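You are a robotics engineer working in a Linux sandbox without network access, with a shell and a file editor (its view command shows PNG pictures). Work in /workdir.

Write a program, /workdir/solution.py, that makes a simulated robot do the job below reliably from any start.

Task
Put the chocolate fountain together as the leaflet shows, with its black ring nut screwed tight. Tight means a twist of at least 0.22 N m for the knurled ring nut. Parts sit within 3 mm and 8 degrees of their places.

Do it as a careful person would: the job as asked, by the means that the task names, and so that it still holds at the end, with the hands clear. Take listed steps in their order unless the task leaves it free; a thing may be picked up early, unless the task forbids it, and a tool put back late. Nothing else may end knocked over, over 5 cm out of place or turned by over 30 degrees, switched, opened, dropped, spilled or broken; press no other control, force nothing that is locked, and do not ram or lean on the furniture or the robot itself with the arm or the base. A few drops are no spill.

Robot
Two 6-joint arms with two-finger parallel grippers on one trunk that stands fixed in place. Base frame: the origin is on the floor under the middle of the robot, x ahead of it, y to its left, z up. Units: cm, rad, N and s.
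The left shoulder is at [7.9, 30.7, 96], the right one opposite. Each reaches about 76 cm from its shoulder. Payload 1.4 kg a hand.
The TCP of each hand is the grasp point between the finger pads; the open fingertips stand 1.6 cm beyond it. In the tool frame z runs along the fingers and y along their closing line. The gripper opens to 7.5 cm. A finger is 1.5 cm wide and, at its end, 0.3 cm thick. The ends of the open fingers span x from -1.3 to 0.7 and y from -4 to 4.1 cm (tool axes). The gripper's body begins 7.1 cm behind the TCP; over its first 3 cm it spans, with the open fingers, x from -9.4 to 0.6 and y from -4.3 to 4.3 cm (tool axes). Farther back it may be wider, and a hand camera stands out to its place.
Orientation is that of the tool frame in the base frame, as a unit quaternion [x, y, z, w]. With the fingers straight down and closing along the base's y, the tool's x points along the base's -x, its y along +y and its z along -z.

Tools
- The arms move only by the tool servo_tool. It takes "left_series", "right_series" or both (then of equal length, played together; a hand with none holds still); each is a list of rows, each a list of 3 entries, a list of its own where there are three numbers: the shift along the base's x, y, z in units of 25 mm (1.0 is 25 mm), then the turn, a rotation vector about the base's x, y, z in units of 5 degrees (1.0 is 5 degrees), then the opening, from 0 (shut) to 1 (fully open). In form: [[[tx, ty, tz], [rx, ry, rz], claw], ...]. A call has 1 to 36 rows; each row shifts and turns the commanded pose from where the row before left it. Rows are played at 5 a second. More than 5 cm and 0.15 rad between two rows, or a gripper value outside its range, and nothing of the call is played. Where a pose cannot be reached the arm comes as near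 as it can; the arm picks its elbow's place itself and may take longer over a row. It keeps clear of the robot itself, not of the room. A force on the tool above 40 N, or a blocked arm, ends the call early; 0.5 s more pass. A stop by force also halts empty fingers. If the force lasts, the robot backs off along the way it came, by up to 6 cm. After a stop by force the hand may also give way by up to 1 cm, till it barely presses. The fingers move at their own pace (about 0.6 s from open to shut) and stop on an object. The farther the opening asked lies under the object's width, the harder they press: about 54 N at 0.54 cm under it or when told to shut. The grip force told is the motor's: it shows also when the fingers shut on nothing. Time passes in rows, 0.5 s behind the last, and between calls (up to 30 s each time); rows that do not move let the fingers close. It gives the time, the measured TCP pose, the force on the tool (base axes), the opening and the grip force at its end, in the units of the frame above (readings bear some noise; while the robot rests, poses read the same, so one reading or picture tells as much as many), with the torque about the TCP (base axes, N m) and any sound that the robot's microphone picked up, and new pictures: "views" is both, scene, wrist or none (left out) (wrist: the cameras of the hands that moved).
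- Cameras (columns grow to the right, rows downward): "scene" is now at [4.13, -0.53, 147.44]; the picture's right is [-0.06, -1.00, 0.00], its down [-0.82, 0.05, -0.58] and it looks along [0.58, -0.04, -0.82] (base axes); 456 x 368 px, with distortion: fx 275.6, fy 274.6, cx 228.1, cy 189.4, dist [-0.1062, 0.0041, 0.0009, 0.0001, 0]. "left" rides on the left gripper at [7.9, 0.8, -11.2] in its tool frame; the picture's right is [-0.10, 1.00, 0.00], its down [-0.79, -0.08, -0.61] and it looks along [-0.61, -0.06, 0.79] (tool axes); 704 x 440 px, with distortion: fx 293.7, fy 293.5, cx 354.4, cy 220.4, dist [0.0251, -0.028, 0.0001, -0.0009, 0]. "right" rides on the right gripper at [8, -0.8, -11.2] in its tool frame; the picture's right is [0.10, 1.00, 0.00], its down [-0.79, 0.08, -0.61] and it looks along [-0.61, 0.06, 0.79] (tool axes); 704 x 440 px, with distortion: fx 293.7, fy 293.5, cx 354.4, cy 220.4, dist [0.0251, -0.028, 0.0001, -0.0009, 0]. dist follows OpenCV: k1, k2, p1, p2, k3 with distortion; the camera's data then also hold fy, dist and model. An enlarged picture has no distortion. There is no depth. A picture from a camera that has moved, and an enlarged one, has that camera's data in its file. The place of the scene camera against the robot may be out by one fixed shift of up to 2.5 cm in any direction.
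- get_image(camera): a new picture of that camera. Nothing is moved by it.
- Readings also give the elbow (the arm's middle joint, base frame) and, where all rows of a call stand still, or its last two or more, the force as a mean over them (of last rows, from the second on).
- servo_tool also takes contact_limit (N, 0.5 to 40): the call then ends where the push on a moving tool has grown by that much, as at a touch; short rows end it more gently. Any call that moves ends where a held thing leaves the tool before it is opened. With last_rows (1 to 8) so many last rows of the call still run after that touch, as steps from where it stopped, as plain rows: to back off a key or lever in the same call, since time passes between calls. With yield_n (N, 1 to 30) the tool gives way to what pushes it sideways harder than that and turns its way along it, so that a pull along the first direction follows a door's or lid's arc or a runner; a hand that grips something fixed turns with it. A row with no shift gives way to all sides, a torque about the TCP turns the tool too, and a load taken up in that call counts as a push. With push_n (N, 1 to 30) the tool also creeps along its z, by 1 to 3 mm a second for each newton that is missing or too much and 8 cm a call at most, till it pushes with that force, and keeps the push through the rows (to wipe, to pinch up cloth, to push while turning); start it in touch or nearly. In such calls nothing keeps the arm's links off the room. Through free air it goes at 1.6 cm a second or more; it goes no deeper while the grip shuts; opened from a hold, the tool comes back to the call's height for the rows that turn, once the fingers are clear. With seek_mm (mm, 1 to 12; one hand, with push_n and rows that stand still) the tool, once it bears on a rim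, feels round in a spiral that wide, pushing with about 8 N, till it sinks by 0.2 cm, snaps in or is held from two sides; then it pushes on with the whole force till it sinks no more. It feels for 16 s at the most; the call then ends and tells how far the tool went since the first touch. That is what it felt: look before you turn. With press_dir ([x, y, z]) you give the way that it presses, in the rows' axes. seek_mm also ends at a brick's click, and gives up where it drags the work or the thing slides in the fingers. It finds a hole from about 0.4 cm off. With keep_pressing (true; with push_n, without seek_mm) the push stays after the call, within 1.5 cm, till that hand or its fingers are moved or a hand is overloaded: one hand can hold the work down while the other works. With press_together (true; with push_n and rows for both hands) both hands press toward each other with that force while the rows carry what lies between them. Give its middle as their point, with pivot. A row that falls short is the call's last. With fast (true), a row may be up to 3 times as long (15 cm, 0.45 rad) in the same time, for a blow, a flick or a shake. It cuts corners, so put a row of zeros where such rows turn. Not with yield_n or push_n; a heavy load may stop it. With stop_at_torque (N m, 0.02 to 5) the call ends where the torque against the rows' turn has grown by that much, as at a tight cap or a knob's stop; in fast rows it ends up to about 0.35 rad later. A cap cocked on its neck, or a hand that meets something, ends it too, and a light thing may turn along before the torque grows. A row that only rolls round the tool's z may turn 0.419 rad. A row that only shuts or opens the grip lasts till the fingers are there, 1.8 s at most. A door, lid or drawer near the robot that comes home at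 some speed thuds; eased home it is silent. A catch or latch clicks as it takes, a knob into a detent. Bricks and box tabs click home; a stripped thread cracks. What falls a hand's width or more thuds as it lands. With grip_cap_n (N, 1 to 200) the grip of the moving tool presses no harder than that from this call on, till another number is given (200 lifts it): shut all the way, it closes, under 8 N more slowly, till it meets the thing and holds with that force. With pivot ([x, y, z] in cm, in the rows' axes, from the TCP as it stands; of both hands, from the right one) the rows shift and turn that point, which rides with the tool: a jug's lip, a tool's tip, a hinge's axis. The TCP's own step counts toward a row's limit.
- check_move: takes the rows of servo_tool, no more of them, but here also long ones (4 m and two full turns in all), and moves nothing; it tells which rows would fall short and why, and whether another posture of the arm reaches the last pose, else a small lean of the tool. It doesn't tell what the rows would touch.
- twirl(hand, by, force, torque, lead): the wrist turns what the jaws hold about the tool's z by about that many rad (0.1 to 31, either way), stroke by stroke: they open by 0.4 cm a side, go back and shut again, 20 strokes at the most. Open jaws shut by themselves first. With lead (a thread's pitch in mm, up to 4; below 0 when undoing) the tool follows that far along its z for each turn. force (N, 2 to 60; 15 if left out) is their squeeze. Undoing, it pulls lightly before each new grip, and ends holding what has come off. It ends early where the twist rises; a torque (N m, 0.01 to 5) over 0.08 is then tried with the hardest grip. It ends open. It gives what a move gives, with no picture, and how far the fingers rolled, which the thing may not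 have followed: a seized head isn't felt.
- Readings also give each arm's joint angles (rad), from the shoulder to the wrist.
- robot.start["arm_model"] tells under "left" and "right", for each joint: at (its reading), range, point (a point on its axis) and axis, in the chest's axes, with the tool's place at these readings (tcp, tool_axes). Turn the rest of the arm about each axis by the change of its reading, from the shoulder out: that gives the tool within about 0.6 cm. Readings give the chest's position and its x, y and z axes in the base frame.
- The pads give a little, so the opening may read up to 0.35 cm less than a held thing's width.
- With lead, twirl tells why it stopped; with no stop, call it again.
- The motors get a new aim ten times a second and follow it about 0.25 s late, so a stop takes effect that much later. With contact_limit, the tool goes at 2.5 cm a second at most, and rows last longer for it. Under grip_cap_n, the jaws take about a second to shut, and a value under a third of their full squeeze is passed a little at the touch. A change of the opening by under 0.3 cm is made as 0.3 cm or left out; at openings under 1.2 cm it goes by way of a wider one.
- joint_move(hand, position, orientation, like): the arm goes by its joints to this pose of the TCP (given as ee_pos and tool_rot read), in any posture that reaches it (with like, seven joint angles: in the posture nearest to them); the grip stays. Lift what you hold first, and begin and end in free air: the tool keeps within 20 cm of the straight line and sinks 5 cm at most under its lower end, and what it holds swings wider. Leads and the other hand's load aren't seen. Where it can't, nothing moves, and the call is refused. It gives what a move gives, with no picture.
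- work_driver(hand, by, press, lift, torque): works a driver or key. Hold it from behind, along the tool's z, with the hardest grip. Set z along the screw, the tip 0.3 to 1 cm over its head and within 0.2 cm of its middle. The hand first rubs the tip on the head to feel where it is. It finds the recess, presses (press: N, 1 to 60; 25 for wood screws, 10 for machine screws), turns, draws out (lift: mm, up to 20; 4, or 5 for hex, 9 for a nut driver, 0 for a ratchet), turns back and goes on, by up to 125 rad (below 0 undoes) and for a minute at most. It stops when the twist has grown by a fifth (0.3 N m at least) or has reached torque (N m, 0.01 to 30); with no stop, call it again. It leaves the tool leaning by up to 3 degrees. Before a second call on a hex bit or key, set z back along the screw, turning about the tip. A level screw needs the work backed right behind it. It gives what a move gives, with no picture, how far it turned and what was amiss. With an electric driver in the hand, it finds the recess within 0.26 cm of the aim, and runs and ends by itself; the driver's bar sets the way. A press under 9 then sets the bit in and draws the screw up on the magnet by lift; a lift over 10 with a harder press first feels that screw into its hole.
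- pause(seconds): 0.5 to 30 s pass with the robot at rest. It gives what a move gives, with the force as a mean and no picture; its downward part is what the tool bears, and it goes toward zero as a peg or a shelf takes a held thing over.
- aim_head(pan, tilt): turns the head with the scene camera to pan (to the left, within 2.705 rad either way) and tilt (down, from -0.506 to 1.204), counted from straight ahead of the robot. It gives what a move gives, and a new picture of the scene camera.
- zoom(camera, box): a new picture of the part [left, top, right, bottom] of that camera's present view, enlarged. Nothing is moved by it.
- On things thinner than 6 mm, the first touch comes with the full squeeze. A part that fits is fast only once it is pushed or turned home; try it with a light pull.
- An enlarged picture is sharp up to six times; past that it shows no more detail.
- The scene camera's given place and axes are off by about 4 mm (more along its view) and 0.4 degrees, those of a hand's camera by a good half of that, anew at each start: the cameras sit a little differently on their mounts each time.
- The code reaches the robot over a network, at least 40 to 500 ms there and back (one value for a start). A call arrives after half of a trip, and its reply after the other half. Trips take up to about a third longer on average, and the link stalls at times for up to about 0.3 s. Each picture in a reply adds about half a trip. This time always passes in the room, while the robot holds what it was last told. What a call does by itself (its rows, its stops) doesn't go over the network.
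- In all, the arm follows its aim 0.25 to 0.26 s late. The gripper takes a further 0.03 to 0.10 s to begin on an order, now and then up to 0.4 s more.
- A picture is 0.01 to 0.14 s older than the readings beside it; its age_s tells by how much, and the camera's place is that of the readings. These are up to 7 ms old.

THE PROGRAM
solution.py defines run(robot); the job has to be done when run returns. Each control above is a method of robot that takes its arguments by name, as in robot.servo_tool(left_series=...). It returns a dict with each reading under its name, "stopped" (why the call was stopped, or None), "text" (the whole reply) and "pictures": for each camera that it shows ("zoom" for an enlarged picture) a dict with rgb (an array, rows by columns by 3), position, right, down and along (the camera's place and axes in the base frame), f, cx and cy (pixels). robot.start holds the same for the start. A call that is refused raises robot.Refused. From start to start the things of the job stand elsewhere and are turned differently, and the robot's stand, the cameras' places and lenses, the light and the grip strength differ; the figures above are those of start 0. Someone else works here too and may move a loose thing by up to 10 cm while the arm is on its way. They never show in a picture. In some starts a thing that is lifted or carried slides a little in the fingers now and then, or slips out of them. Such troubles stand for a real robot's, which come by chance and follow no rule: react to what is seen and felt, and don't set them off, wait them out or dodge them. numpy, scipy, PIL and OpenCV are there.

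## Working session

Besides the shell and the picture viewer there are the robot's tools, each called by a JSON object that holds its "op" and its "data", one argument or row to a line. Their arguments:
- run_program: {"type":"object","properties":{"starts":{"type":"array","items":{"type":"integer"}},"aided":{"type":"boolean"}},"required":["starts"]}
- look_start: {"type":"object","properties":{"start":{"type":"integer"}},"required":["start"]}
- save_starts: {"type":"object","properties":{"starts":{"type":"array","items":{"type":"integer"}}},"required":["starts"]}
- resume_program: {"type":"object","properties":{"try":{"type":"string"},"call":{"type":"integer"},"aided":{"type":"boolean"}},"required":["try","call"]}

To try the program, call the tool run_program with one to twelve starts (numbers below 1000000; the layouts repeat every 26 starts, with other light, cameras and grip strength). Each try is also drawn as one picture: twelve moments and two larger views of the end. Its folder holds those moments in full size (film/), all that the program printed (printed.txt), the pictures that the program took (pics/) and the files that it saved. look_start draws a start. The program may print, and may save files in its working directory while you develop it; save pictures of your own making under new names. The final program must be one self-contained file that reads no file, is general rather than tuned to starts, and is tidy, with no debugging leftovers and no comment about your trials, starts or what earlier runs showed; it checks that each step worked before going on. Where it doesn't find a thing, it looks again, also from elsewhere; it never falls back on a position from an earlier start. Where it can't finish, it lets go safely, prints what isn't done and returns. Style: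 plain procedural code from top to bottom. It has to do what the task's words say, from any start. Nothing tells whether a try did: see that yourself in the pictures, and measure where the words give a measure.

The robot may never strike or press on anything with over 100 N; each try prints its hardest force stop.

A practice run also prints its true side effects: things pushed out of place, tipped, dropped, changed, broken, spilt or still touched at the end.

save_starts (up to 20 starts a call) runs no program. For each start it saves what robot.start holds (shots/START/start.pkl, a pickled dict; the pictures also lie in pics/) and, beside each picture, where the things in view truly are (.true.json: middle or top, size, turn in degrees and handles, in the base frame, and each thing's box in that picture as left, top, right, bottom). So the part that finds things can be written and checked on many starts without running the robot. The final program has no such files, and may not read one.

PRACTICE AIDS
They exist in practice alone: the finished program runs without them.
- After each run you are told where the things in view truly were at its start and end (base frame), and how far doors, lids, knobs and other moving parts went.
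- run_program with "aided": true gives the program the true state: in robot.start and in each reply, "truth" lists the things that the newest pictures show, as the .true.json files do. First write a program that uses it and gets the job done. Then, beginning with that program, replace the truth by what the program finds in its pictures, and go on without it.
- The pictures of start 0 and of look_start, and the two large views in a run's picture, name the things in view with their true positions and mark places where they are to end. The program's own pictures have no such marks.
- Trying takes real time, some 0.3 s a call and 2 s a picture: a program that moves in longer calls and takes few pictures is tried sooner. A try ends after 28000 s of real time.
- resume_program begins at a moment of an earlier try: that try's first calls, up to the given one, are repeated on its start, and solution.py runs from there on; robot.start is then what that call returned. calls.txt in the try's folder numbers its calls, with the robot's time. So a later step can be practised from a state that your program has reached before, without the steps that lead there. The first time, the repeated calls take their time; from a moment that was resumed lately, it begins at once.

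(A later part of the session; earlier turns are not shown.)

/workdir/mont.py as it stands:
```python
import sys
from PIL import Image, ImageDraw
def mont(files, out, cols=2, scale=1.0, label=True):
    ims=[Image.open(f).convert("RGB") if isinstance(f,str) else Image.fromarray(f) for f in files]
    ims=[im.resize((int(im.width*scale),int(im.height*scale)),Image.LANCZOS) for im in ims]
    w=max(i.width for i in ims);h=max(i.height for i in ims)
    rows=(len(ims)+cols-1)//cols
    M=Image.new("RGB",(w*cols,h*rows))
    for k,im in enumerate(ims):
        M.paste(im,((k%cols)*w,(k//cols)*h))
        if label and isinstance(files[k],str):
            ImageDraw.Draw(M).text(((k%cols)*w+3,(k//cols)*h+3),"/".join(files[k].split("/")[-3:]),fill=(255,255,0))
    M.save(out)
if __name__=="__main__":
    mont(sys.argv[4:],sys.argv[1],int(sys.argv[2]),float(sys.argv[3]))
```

View /workdir/tmp/a.png

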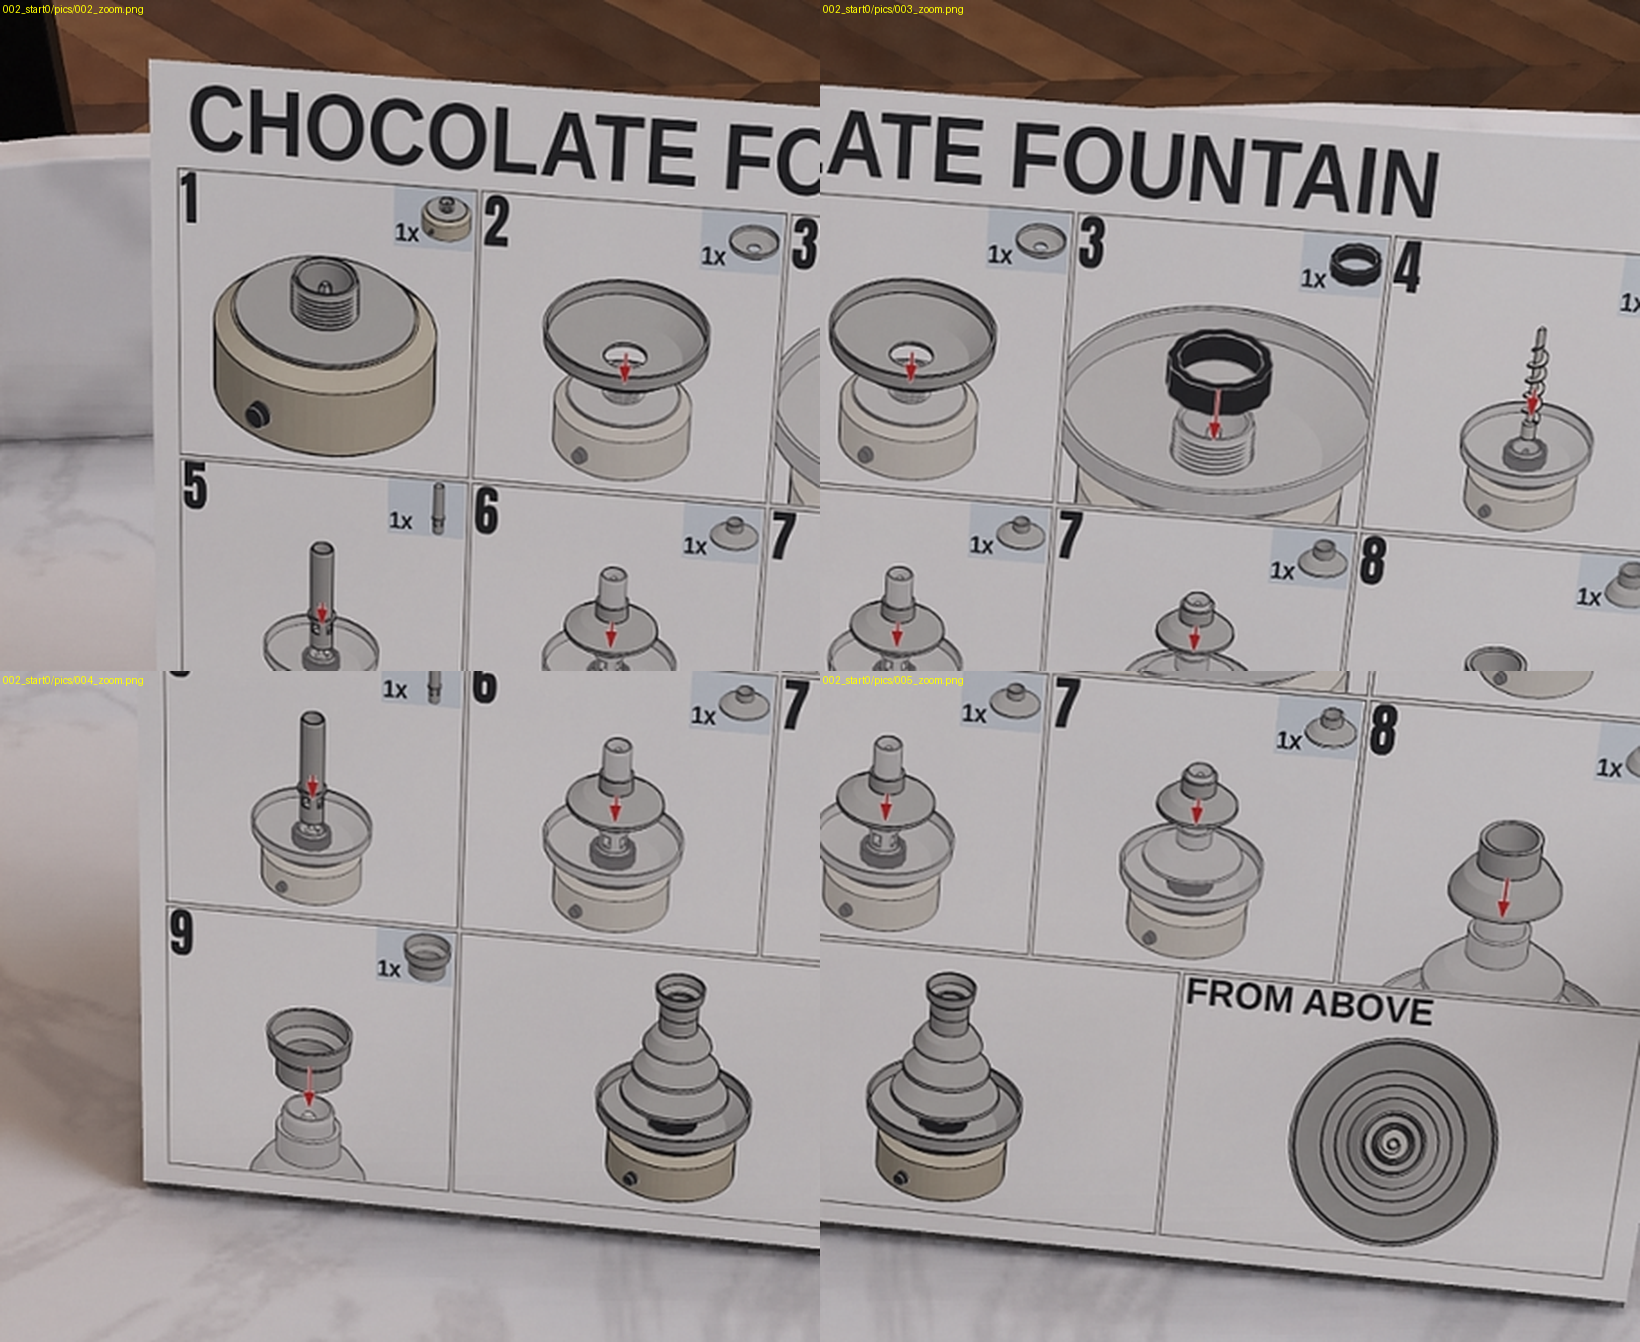

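View /workdir/tmp/b.png

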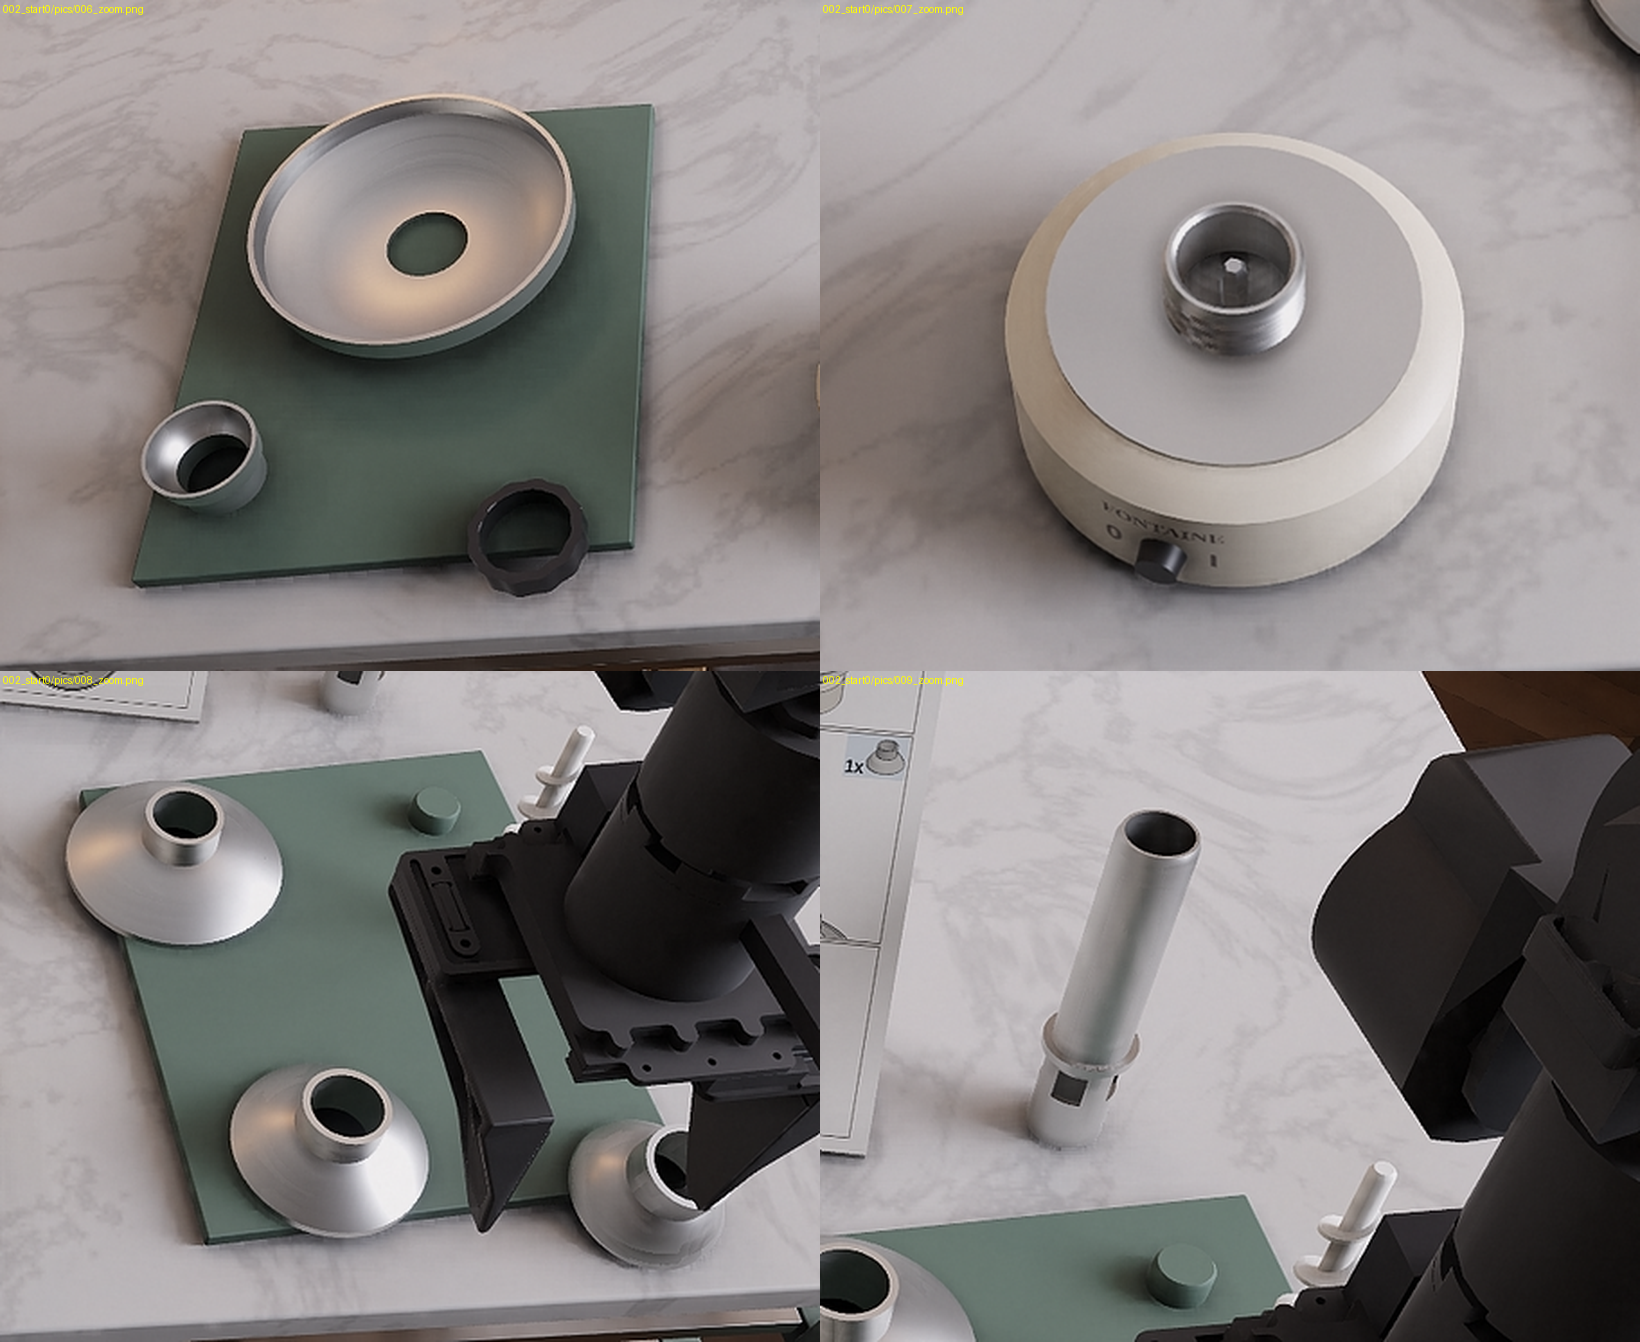

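View /workdir/runs/002_start0/film.png

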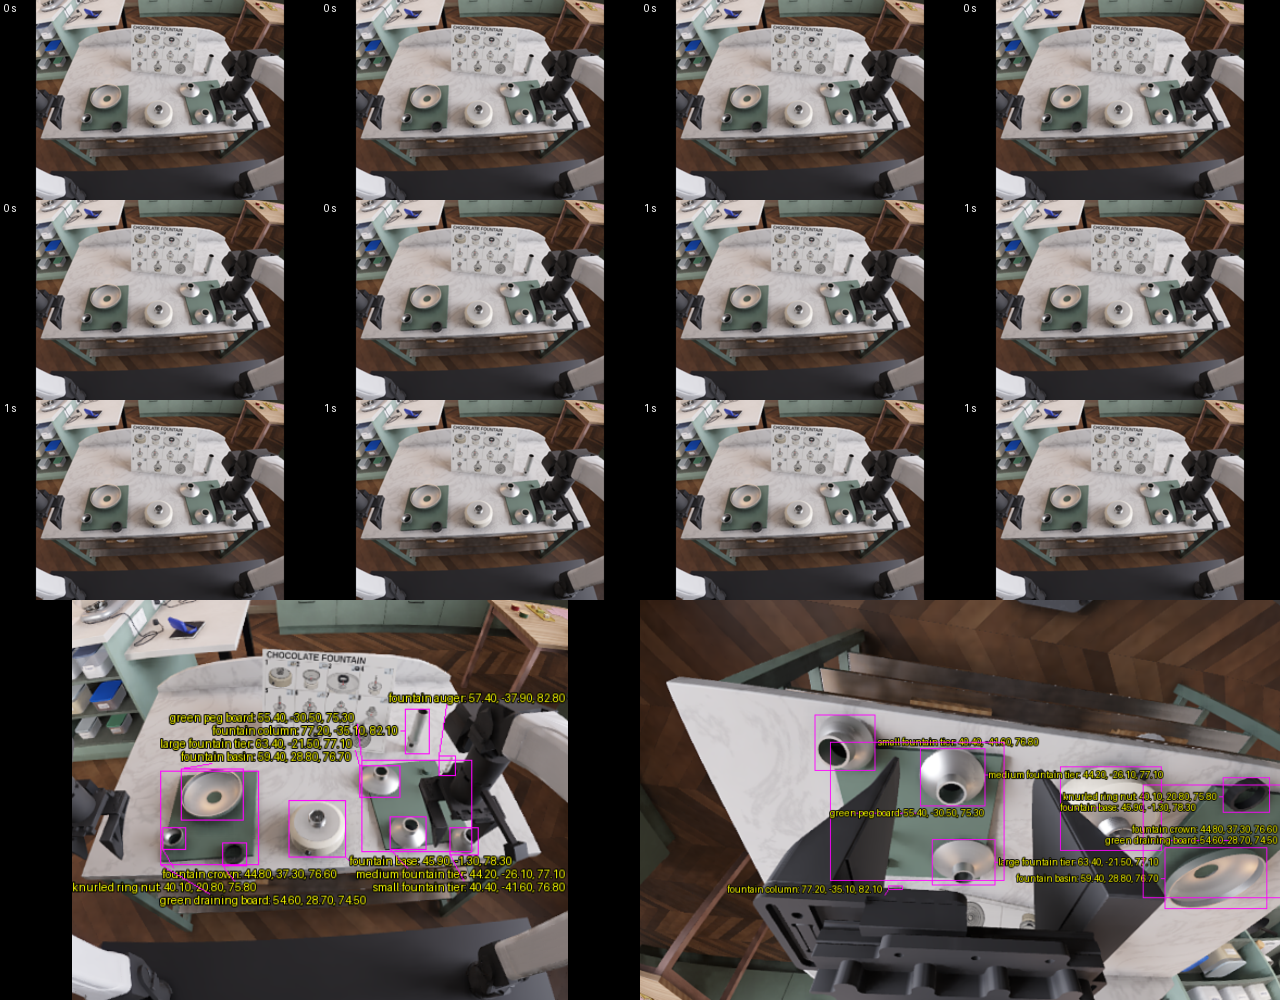

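```bash
cd /workdir && cat > t1.py <<'EOF'
import pickle, json, numpy as np
from mont import mont
ims=[]
for s in range(13):
    st=pickle.load(open(f"shots/{s}/start.pkl","rb"))
    ims.append(st["pictures"]["scene"]["rgb"])
    th={}
    for c in ("scene","left","right"):
        for t in json.load(open(f"shots/{s}/pics/000_{c}.true.json"))["things"]:
            th[t["name"]]=t
    print("start",s, st["left_ee_pos"], st["right_ee_pos"], st["chest position"], st["head pan, tilt"], st["pictures"]["scene"]["position"], st["pictures"]["scene"]["f"], st["pictures"]["left"]["f"])
    for n,t in th.items():
        print("   ",n,t["centre"],t["size"],t["yaw"],t["tilt"],t["foot_top_z"])
mont(ims[1:],"tmp/a.png",3,1.3)
EOF
python3 t1.py
```

```text
start 0 [29.86, 40.25, 98.12] [29.26, -26.41, 98.36] [0.02, -0.0, 96.0] [-0.061, 0.956] [  4.13  -0.53 147.44] 275.6 293.7
    fountain base [45.9, -1.3, 78.3] [14.8, 15.7, 8.6] -111.0 0 [74.0, 82.6]
    fountain basin [59.4, 28.8, 76.7] [17.8, 17.8, 3.4] -88.0 0 [75.0, 78.4]
    fountain auger [57.4, -37.9, 82.8] [2.6, 2.6, 15.7] -86.0 0 [75.0, 90.7]
    fountain column [77.2, -35.1, 82.1] [4.3, 4.3, 16.2] -124.0 0 [74.0, 90.2]
    large fountain tier [63.4, -21.5, 77.1] [12.4, 12.4, 4.2] -3.0 0 [75.0, 79.2]
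    medium fountain tier [44.2, -26.1, 77.1] [10.0, 10.0, 4.2] 12.0 0 [75.0, 79.2]
    small fountain tier [40.4, -41.6, 76.8] [7.8, 7.8, 4.2] 161.0 11 [73.7, 79.9]
    fountain crown [44.8, 37.3, 76.6] [5.6, 5.6, 3.2] 21.0 0 [75.0, 78.2]
    knurled ring nut [40.1, 20.8, 75.8] [5.8, 5.8, 1.6] 113.0 0 [75.0, 76.6]
    green peg board [55.4, -30.5, 75.3] [25.0, 30.0, 2.6] -86.0 0 [74.0, 76.6]
    green draining board [54.6, 28.7, 74.5] [25.0, 30.0, 1.0] -88.0 0 [74.0, 75.0]
start 1 [24.18, 48.51, 98.22] [26.03, -8.18, 98.38] [-0.02, 0.0, 96.0] [0.302, 0.942] [  3.85   2.63 147.57] 266.9 293.7
    fountain base [49.4, 19.4, 78.3] [14.8, 15.7, 8.6] 3.0 0 [74.0, 82.6]
    fountain basin [49.3, 44.7, 76.7] [17.8, 17.8, 3.4] -85.0 0 [75.0, 78.4]
    fountain auger [45.6, -19.6, 82.8] [2.6, 2.6, 15.7] -96.0 0 [75.0, 90.7]
    fountain column [62.5, -13.4, 82.1] [4.3, 4.3, 16.2] 155.0 0 [74.0, 90.2]
    large fountain tier [53.2, -0.3, 77.1] [12.4, 12.4, 4.2] 2.0 0 [75.0, 79.2]
    medium fountain tier [34.2, -2.6, 77.1] [10.0, 10.0, 4.2] -38.0 0 [75.0, 79.2]
    small fountain tier [33.4, -21.1, 77.1] [7.8, 7.8, 4.2] -101.0 0 [75.0, 79.2]
    fountain crown [31.5, 54.5, 76.6] [5.6, 5.6, 3.2] 167.0 0 [75.0, 78.2]
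    knurled ring nut [34.3, 33.0, 75.8] [5.8, 5.8, 1.6] 13.0 0 [75.0, 76.6]
    green peg board [44.8, -12.0, 75.3] [25.0, 30.0, 2.6] -96.0 0 [74.0, 76.6]
    green draining board [44.5, 44.4, 74.5] [25.0, 30.0, 1.0] -85.0 0 [74.0, 75.0]
start 2 [30.92, 12.59, 98.39] [29.99, -14.5, 98.34] [0.02, -0.01, 96.0] [0.141, 1.04] [  3.37   1.13 146.75] 284.3 293.7
    fountain base [49.0, 10.1, 78.3] [14.8, 15.7, 8.6] -61.0 0 [74.0, 82.6]
    fountain basin [59.9, 36.3, 76.7] [17.8, 17.8, 3.4] 28.0 0 [75.0, 78.4]
    fountain auger [56.8, -29.0, 82.8] [2.6, 2.6, 15.7] -94.0 0 [75.0, 90.7]
    fountain column [70.3, -24.3, 83.1] [4.3, 4.3, 16.2] -175.0 0 [75.0, 91.2]
    large fountain tier [66.7, -12.5, 77.1] [12.4, 12.4, 4.2] -94.0 1 [74.8, 79.4]
    medium fountain tier [46.2, -9.8, 77.1] [10.0, 10.0, 4.2] 85.0 0 [75.0, 79.2]
    small fountain tier [39.3, -28.4, 76.9] [7.8, 7.8, 4.2] 146.0 13 [73.7, 80.2]
    fountain crown [40.7, 44.9, 76.6] [5.6, 5.6, 3.2] -126.0 0 [75.0, 78.2]
    knurled ring nut [43.4, 33.1, 75.8] [5.8, 5.8, 1.6] 77.0 0 [75.0, 76.6]
    green peg board [55.8, -21.4, 75.3] [25.0, 30.0, 2.6] -94.0 0 [74.0, 76.6]
    green draining board [56.3, 39.7, 74.5] [25.0, 30.0, 1.0] -79.0 0 [74.0, 75.0]
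start 3 [26.97, 4.83, 98.45] [33.72, -27.65, 98.44] [-0.0, -0.01, 95.99] [0.145, 1.077] [  3.03   1.11 146.45] 276.8 293.7
    fountain base [34.5, 7.3, 78.3] [14.8, 15.7, 8.6] 117.0 0 [74.0, 82.6]
    fountain basin [46.7, 31.0, 76.7] [17.8, 17.8, 3.4] -63.0 0 [75.0, 78.4]
    fountain auger [43.2, -34.1, 82.8] [2.6, 2.6, 15.7] -96.0 0 [75.0, 90.7]
    fountain column [57.7, -7.3, 82.1] [4.3, 4.3, 16.2] -168.0 0 [74.0, 90.2]
    large fountain tier [54.5, -27.6, 77.1] [12.4, 12.4, 4.2] 166.0 0 [75.0, 79.2]
    medium fountain tier [28.0, -15.3, 76.8] [10.0, 10.0, 4.2] 11.0 8 [73.7, 79.9]
    small fountain tier [31.4, -32.7, 77.1] [7.8, 7.8, 4.2] 95.0 0 [75.0, 79.2]
    fountain crown [29.2, 46.9, 76.1] [5.6, 5.6, 3.2] 29.0 16 [73.5, 78.7]
    knurled ring nut [26.9, 26.3, 75.8] [5.8, 5.8, 1.6] 129.0 0 [75.0, 76.6]
    green peg board [42.4, -26.5, 75.3] [25.0, 30.0, 2.6] -96.0 0 [74.0, 76.6]
    green draining board [41.1, 32.5, 74.5] [25.0, 30.0, 1.0] -90.0 0 [74.0, 75.0]
start 4 [27.19, 3.66, 98.36] [19.81, -52.14, 98.21] [0.0, 0.02, 96.0] [-0.059, 1.066] [  3.19  -0.46 146.54] 285.7 293.7
    fountain base [41.1, -2.2, 78.3] [14.8, 15.7, 8.6] -104.0 0 [74.0, 82.6]
    fountain basin [44.8, 19.2, 76.7] [17.8, 17.8, 3.4] -95.0 0 [75.0, 78.4]
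    fountain auger [41.7, -34.8, 82.8] [2.6, 2.6, 15.7] -92.0 0 [75.0, 90.7]
    fountain column [60.9, -34.2, 82.1] [4.3, 4.3, 16.2] -152.0 0 [74.0, 90.2]
    large fountain tier [52.9, -21.1, 77.1] [12.4, 12.4, 4.2] -110.0 0 [75.0, 79.2]
    medium fountain tier [27.1, -21.7, 77.1] [10.0, 10.0, 4.2] 145.0 0 [75.0, 79.2]
    small fountain tier [30.4, -40.4, 76.9] [7.8, 7.8, 4.2] 125.0 13 [73.6, 80.2]
    fountain crown [29.9, 39.3, 76.6] [5.6, 5.6, 3.2] -125.0 0 [75.0, 78.2]
    knurled ring nut [25.9, 17.6, 75.4] [5.8, 5.8, 1.6] 43.0 13 [73.8, 77.1]
    green draining board [42.5, 27.5, 74.5] [25.0, 30.0, 1.0] -95.0 0 [74.0, 75.0]
    green peg board [40.5, -27.3, 75.3] [25.0, 30.0, 2.6] -92.0 0 [74.0, 76.6]
start 5 [28.76, 17.01, 98.43] [31.72, -10.19, 98.35] [0.0, -0.0, 95.99] [0.302, 1.072] [  2.81   2.3  146.49] 250.2 293.7
    fountain base [36.4, 16.0, 78.3] [14.8, 15.7, 8.6] 84.0 0 [74.0, 82.6]
    fountain basin [46.9, 46.3, 76.7] [17.8, 17.8, 3.4] -11.0 0 [75.0, 78.4]
    fountain auger [42.6, -20.0, 82.8] [2.6, 2.6, 15.7] -90.0 0 [75.0, 90.7]
    fountain column [59.0, -7.0, 82.1] [4.3, 4.3, 16.2] 106.0 0 [74.0, 90.2]
    large fountain tier [48.6, -7.5, 77.1] [12.4, 12.4, 4.2] -90.0 0 [75.0, 79.2]
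    medium fountain tier [28.9, 0.7, 76.8] [10.0, 10.0, 4.2] 78.0 8 [73.7, 79.8]
    small fountain tier [33.5, -23.2, 77.1] [7.8, 7.8, 4.2] -78.0 0 [75.0, 79.2]
    fountain crown [24.8, 49.8, 76.2] [5.6, 5.6, 3.2] 84.0 17 [73.6, 78.7]
    knurled ring nut [27.4, 36.2, 75.7] [5.8, 5.8, 1.6] -172.0 19 [74.0, 77.4]
    green peg board [41.1, -12.5, 75.3] [25.0, 30.0, 2.6] -90.0 0 [74.0, 76.6]
    green draining board [42.2, 42.7, 74.5] [25.0, 30.0, 1.0] -84.0 0 [74.0, 75.0]
start 6 [27.05, 4.04, 98.39] [29.42, -26.06, 98.36] [-0.01, 0.01, 95.99] [0.04, 1.031] [  3.5    0.32 146.81] 275.4 293.7
    fountain base [40.2, -1.5, 78.3] [14.8, 15.7, 8.6] -61.0 0 [74.0, 82.6]
    fountain basin [51.2, 32.5, 76.7] [17.8, 17.8, 3.4] 137.0 0 [75.0, 78.4]
    fountain auger [47.6, -35.0, 82.8] [2.6, 2.6, 15.7] -90.0 0 [75.0, 90.7]
    fountain column [74.2, -27.6, 82.1] [4.3, 4.3, 16.2] 49.0 0 [74.0, 90.2]
    large fountain tier [62.0, -14.2, 76.7] [12.4, 12.4, 4.2] 90.0 5 [73.7, 79.6]
    medium fountain tier [46.6, -19.3, 77.1] [10.0, 10.0, 4.2] -173.0 0 [75.0, 79.2]
    small fountain tier [40.3, -31.1, 77.1] [7.8, 7.8, 4.2] 87.0 0 [75.0, 79.2]
    fountain crown [33.3, 32.5, 76.6] [5.6, 5.6, 3.2] -161.0 0 [75.0, 78.2]
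    knurled ring nut [32.5, 16.8, 75.4] [5.8, 5.8, 1.6] -30.0 13 [73.9, 76.9]
    green peg board [46.1, -27.5, 75.3] [25.0, 30.0, 2.6] -90.0 0 [74.0, 76.6]
    green draining board [46.5, 30.2, 74.5] [25.0, 30.0, 1.0] -87.0 0 [74.0, 75.0]
start 7 [33.56, 20.62, 98.41] [28.75, -42.34, 98.07] [0.01, 0.0, 95.99] [0.185, 1.089] [  2.87   1.39 146.37] 248.3 293.7
    fountain base [50.3, 20.3, 78.3] [14.8, 15.7, 8.6] -14.0 0 [74.0, 82.6]
    fountain basin [59.5, 47.0, 76.7] [17.8, 17.8, 3.4] -169.0 0 [75.0, 78.4]
    fountain auger [56.1, -13.1, 82.8] [2.6, 2.6, 15.7] -87.0 0 [75.0, 90.7]
    fountain column [64.6, -12.7, 83.1] [4.3, 4.3, 16.2] -87.0 0 [75.0, 91.2]
    large fountain tier [66.2, -0.9, 77.1] [12.4, 12.4, 4.2] -150.0 0 [75.0, 79.2]
    medium fountain tier [40.1, 2.3, 77.0] [10.0, 10.0, 4.2] -119.0 5 [74.5, 79.6]
    small fountain tier [41.1, -11.1, 77.1] [7.8, 7.8, 4.2] 101.0 0 [75.0, 79.2]
    fountain crown [39.7, 61.5, 76.1] [5.6, 5.6, 3.2] 50.0 15 [73.5, 78.7]
    knurled ring nut [41.2, 40.1, 75.8] [5.8, 5.8, 1.6] -50.0 0 [75.0, 76.6]
    green peg board [54.3, -5.7, 75.3] [25.0, 30.0, 2.6] -87.0 0 [74.0, 76.6]
    green draining board [54.1, 48.6, 74.5] [25.0, 30.0, 1.0] -83.0 0 [74.0, 75.0]
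start 8 [25.56, 9.89, 101.39] [29.67, -15.27, 98.36] [0.01, -0.0, 96.01] [0.136, 1.063] [  3.16   1.06 146.55] 279.0 293.7
    fountain base [48.8, 6.4, 78.3] [14.8, 15.7, 8.6] 88.0 0 [74.0, 82.6]
    fountain basin [53.3, 42.3, 76.7] [17.8, 17.8, 3.4] -160.0 0 [75.0, 78.4]
    fountain auger [44.9, -28.9, 82.8] [2.6, 2.6, 15.7] -88.0 0 [75.0, 90.7]
    fountain column [58.1, -29.0, 83.1] [4.3, 4.3, 16.2] -109.0 0 [75.0, 91.2]
    large fountain tier [59.2, -10.2, 76.7] [12.4, 12.4, 4.2] -94.0 6 [73.8, 79.7]
    medium fountain tier [31.4, -9.7, 76.9] [10.0, 10.0, 4.2] -88.0 10 [73.7, 80.1]
    small fountain tier [37.0, -32.5, 77.1] [7.8, 7.8, 4.2] -163.0 0 [75.0, 79.2]
    fountain crown [34.2, 44.4, 76.2] [5.6, 5.6, 3.2] 160.0 17 [73.8, 78.5]
    knurled ring nut [30.3, 28.8, 75.6] [5.8, 5.8, 1.6] 89.0 17 [73.8, 77.4]
    green peg board [43.1, -21.5, 75.3] [25.0, 30.0, 2.6] -88.0 0 [74.0, 76.6]
    green draining board [47.9, 32.0, 74.5] [25.0, 30.0, 1.0] -107.0 0 [74.0, 75.0]
start 9 [31.27, 11.67, 98.4] [29.6, -15.23, 98.34] [0.01, -0.0, 96.0] [0.162, 1.066] [  3.11   1.27 146.53] 281.3 293.7
    fountain base [43.7, 11.8, 78.3] [14.8, 15.7, 8.6] 37.0 0 [74.0, 82.6]
    fountain basin [46.6, 37.7, 76.7] [17.8, 17.8, 3.4] -96.0 0 [75.0, 78.4]
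    fountain auger [42.6, -25.0, 82.8] [2.6, 2.6, 15.7] -90.0 0 [75.0, 90.7]
    fountain column [61.6, -18.0, 82.1] [4.3, 4.3, 16.2] 99.0 0 [74.0, 90.2]
    large fountain tier [49.1, -8.4, 77.1] [12.4, 12.4, 4.2] -14.0 0 [75.0, 79.2]
    medium fountain tier [34.3, -12.9, 77.1] [10.0, 10.0, 4.2] 8.0 0 [75.0, 79.2]
    small fountain tier [27.1, -31.7, 76.7] [7.8, 7.8, 4.2] 91.0 9 [73.8, 79.5]
    fountain crown [32.5, 50.8, 76.6] [5.6, 5.6, 3.2] -52.0 0 [75.0, 78.2]
    knurled ring nut [25.0, 33.6, 75.5] [5.8, 5.8, 1.6] -36.0 15 [73.7, 77.3]
    green peg board [41.1, -17.5, 75.3] [25.0, 30.0, 2.6] -90.0 0 [74.0, 76.6]
    green draining board [41.8, 38.2, 74.5] [25.0, 30.0, 1.0] -96.0 0 [74.0, 75.0]
    leaflet [71.3, 12.6, 87.3] [42.0, 19.3, 26.5] -88.0 0 [74.0, 100.5]
start 10 [32.72, 22.3, 98.39] [30.8, -12.98, 98.38] [0.01, -0.0, 96.0] [0.229, 1.035] [  3.26   1.83 146.78] 270.3 293.7
    fountain base [50.9, 17.5, 78.3] [14.8, 15.7, 8.6] -14.0 0 [74.0, 82.6]
    fountain basin [55.0, 54.4, 76.7] [17.8, 17.8, 3.4] -175.0 0 [75.0, 78.4]
    fountain auger [51.7, -18.2, 82.8] [2.6, 2.6, 15.7] -90.0 0 [75.0, 90.7]
    fountain column [72.2, -20.7, 82.1] [4.3, 4.3, 16.2] -91.0 0 [74.0, 90.2]
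    large fountain tier [64.6, -2.4, 76.9] [12.4, 12.4, 4.2] 47.0 7 [73.8, 80.0]
    medium fountain tier [38.9, -6.2, 77.1] [10.0, 10.0, 4.2] -91.0 0 [75.0, 79.2]
    small fountain tier [35.5, -19.1, 77.1] [7.8, 7.8, 4.2] 93.0 0 [75.0, 79.2]
    fountain crown [40.4, 43.6, 76.6] [5.6, 5.6, 3.2] -144.0 0 [75.0, 78.2]
    knurled ring nut [57.2, 37.5, 75.8] [5.8, 5.8, 1.6] 82.0 0 [75.0, 76.6]
    green peg board [50.2, -10.7, 75.3] [25.0, 30.0, 2.6] -90.0 0 [74.0, 76.6]
    green draining board [51.2, 47.0, 74.5] [25.0, 30.0, 1.0] -85.0 0 [74.0, 75.0]
start 11 [29.48, 15.8, 98.41] [27.07, -44.67, 98.25] [-0.01, -0.01, 95.99] [0.211, 1.042] [  3.25   1.69 146.72] 250.3 293.7
    fountain base [56.1, 13.6, 78.3] [14.8, 15.7, 8.6] 92.0 0 [74.0, 82.6]
    fountain basin [57.9, 37.9, 76.7] [17.8, 17.8, 3.4] 78.0 0 [75.0, 78.4]
    fountain auger [51.4, -19.8, 82.8] [2.6, 2.6, 15.7] -90.0 0 [75.0, 90.7]
    fountain column [76.6, -18.3, 82.1] [4.3, 4.3, 16.2] 100.0 0 [74.0, 90.2]
    large fountain tier [63.9, -7.4, 77.1] [12.4, 12.4, 4.2] 16.0 0 [75.0, 79.2]
    medium fountain tier [37.4, -1.1, 76.9] [10.0, 10.0, 4.2] 139.0 9 [73.8, 79.9]
    small fountain tier [42.4, -16.8, 77.1] [7.8, 7.8, 4.2] 101.0 0 [75.0, 79.2]
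    fountain crown [43.5, 55.8, 76.3] [5.6, 5.6, 3.2] -141.0 21 [73.4, 79.1]
    knurled ring nut [38.1, 37.7, 75.8] [5.8, 5.8, 1.6] 162.0 0 [75.0, 76.6]
    green draining board [50.2, 43.3, 74.5] [25.0, 30.0, 1.0] -77.0 0 [74.0, 75.0]
    green peg board [49.9, -12.3, 75.3] [25.0, 30.0, 2.6] -90.0 0 [74.0, 76.6]
start 12 [30.04, 14.58, 102.66] [30.86, -12.84, 100.53] [-0.01, -0.01, 96.0] [0.215, 1.079] [  2.91   1.63 146.43] 256.7 293.7
    fountain base [44.7, 11.8, 78.3] [14.8, 15.7, 8.6] 60.0 0 [74.0, 82.6]
    fountain basin [50.8, 37.6, 76.7] [17.8, 17.8, 3.4] 80.0 0 [75.0, 78.4]
    fountain auger [45.9, -23.1, 82.8] [2.6, 2.6, 15.7] -93.0 0 [75.0, 90.7]
    fountain column [66.7, -20.3, 82.1] [4.3, 4.3, 16.2] -118.0 0 [74.0, 90.2]
    large fountain tier [58.7, -7.4, 76.9] [12.4, 12.4, 4.2] -94.0 8 [73.7, 80.1]
    medium fountain tier [31.9, -22.8, 77.1] [10.0, 10.0, 4.2] -141.0 0 [75.0, 79.2]
    small fountain tier [54.8, -29.9, 76.9] [7.8, 7.8, 4.2] -38.0 12 [73.7, 80.0]
    fountain crown [30.1, 47.1, 76.6] [5.6, 5.6, 3.2] 145.0 0 [75.0, 78.2]
    knurled ring nut [29.6, 29.0, 75.6] [5.8, 5.8, 1.6] 23.0 17 [73.8, 77.4]
    green peg board [44.8, -15.5, 75.3] [25.0, 30.0, 2.6] -93.0 0 [74.0, 76.6]
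    green draining board [44.6, 37.8, 74.5] [25.0, 30.0, 1.0] -85.0 0 [74.0, 75.0]
```

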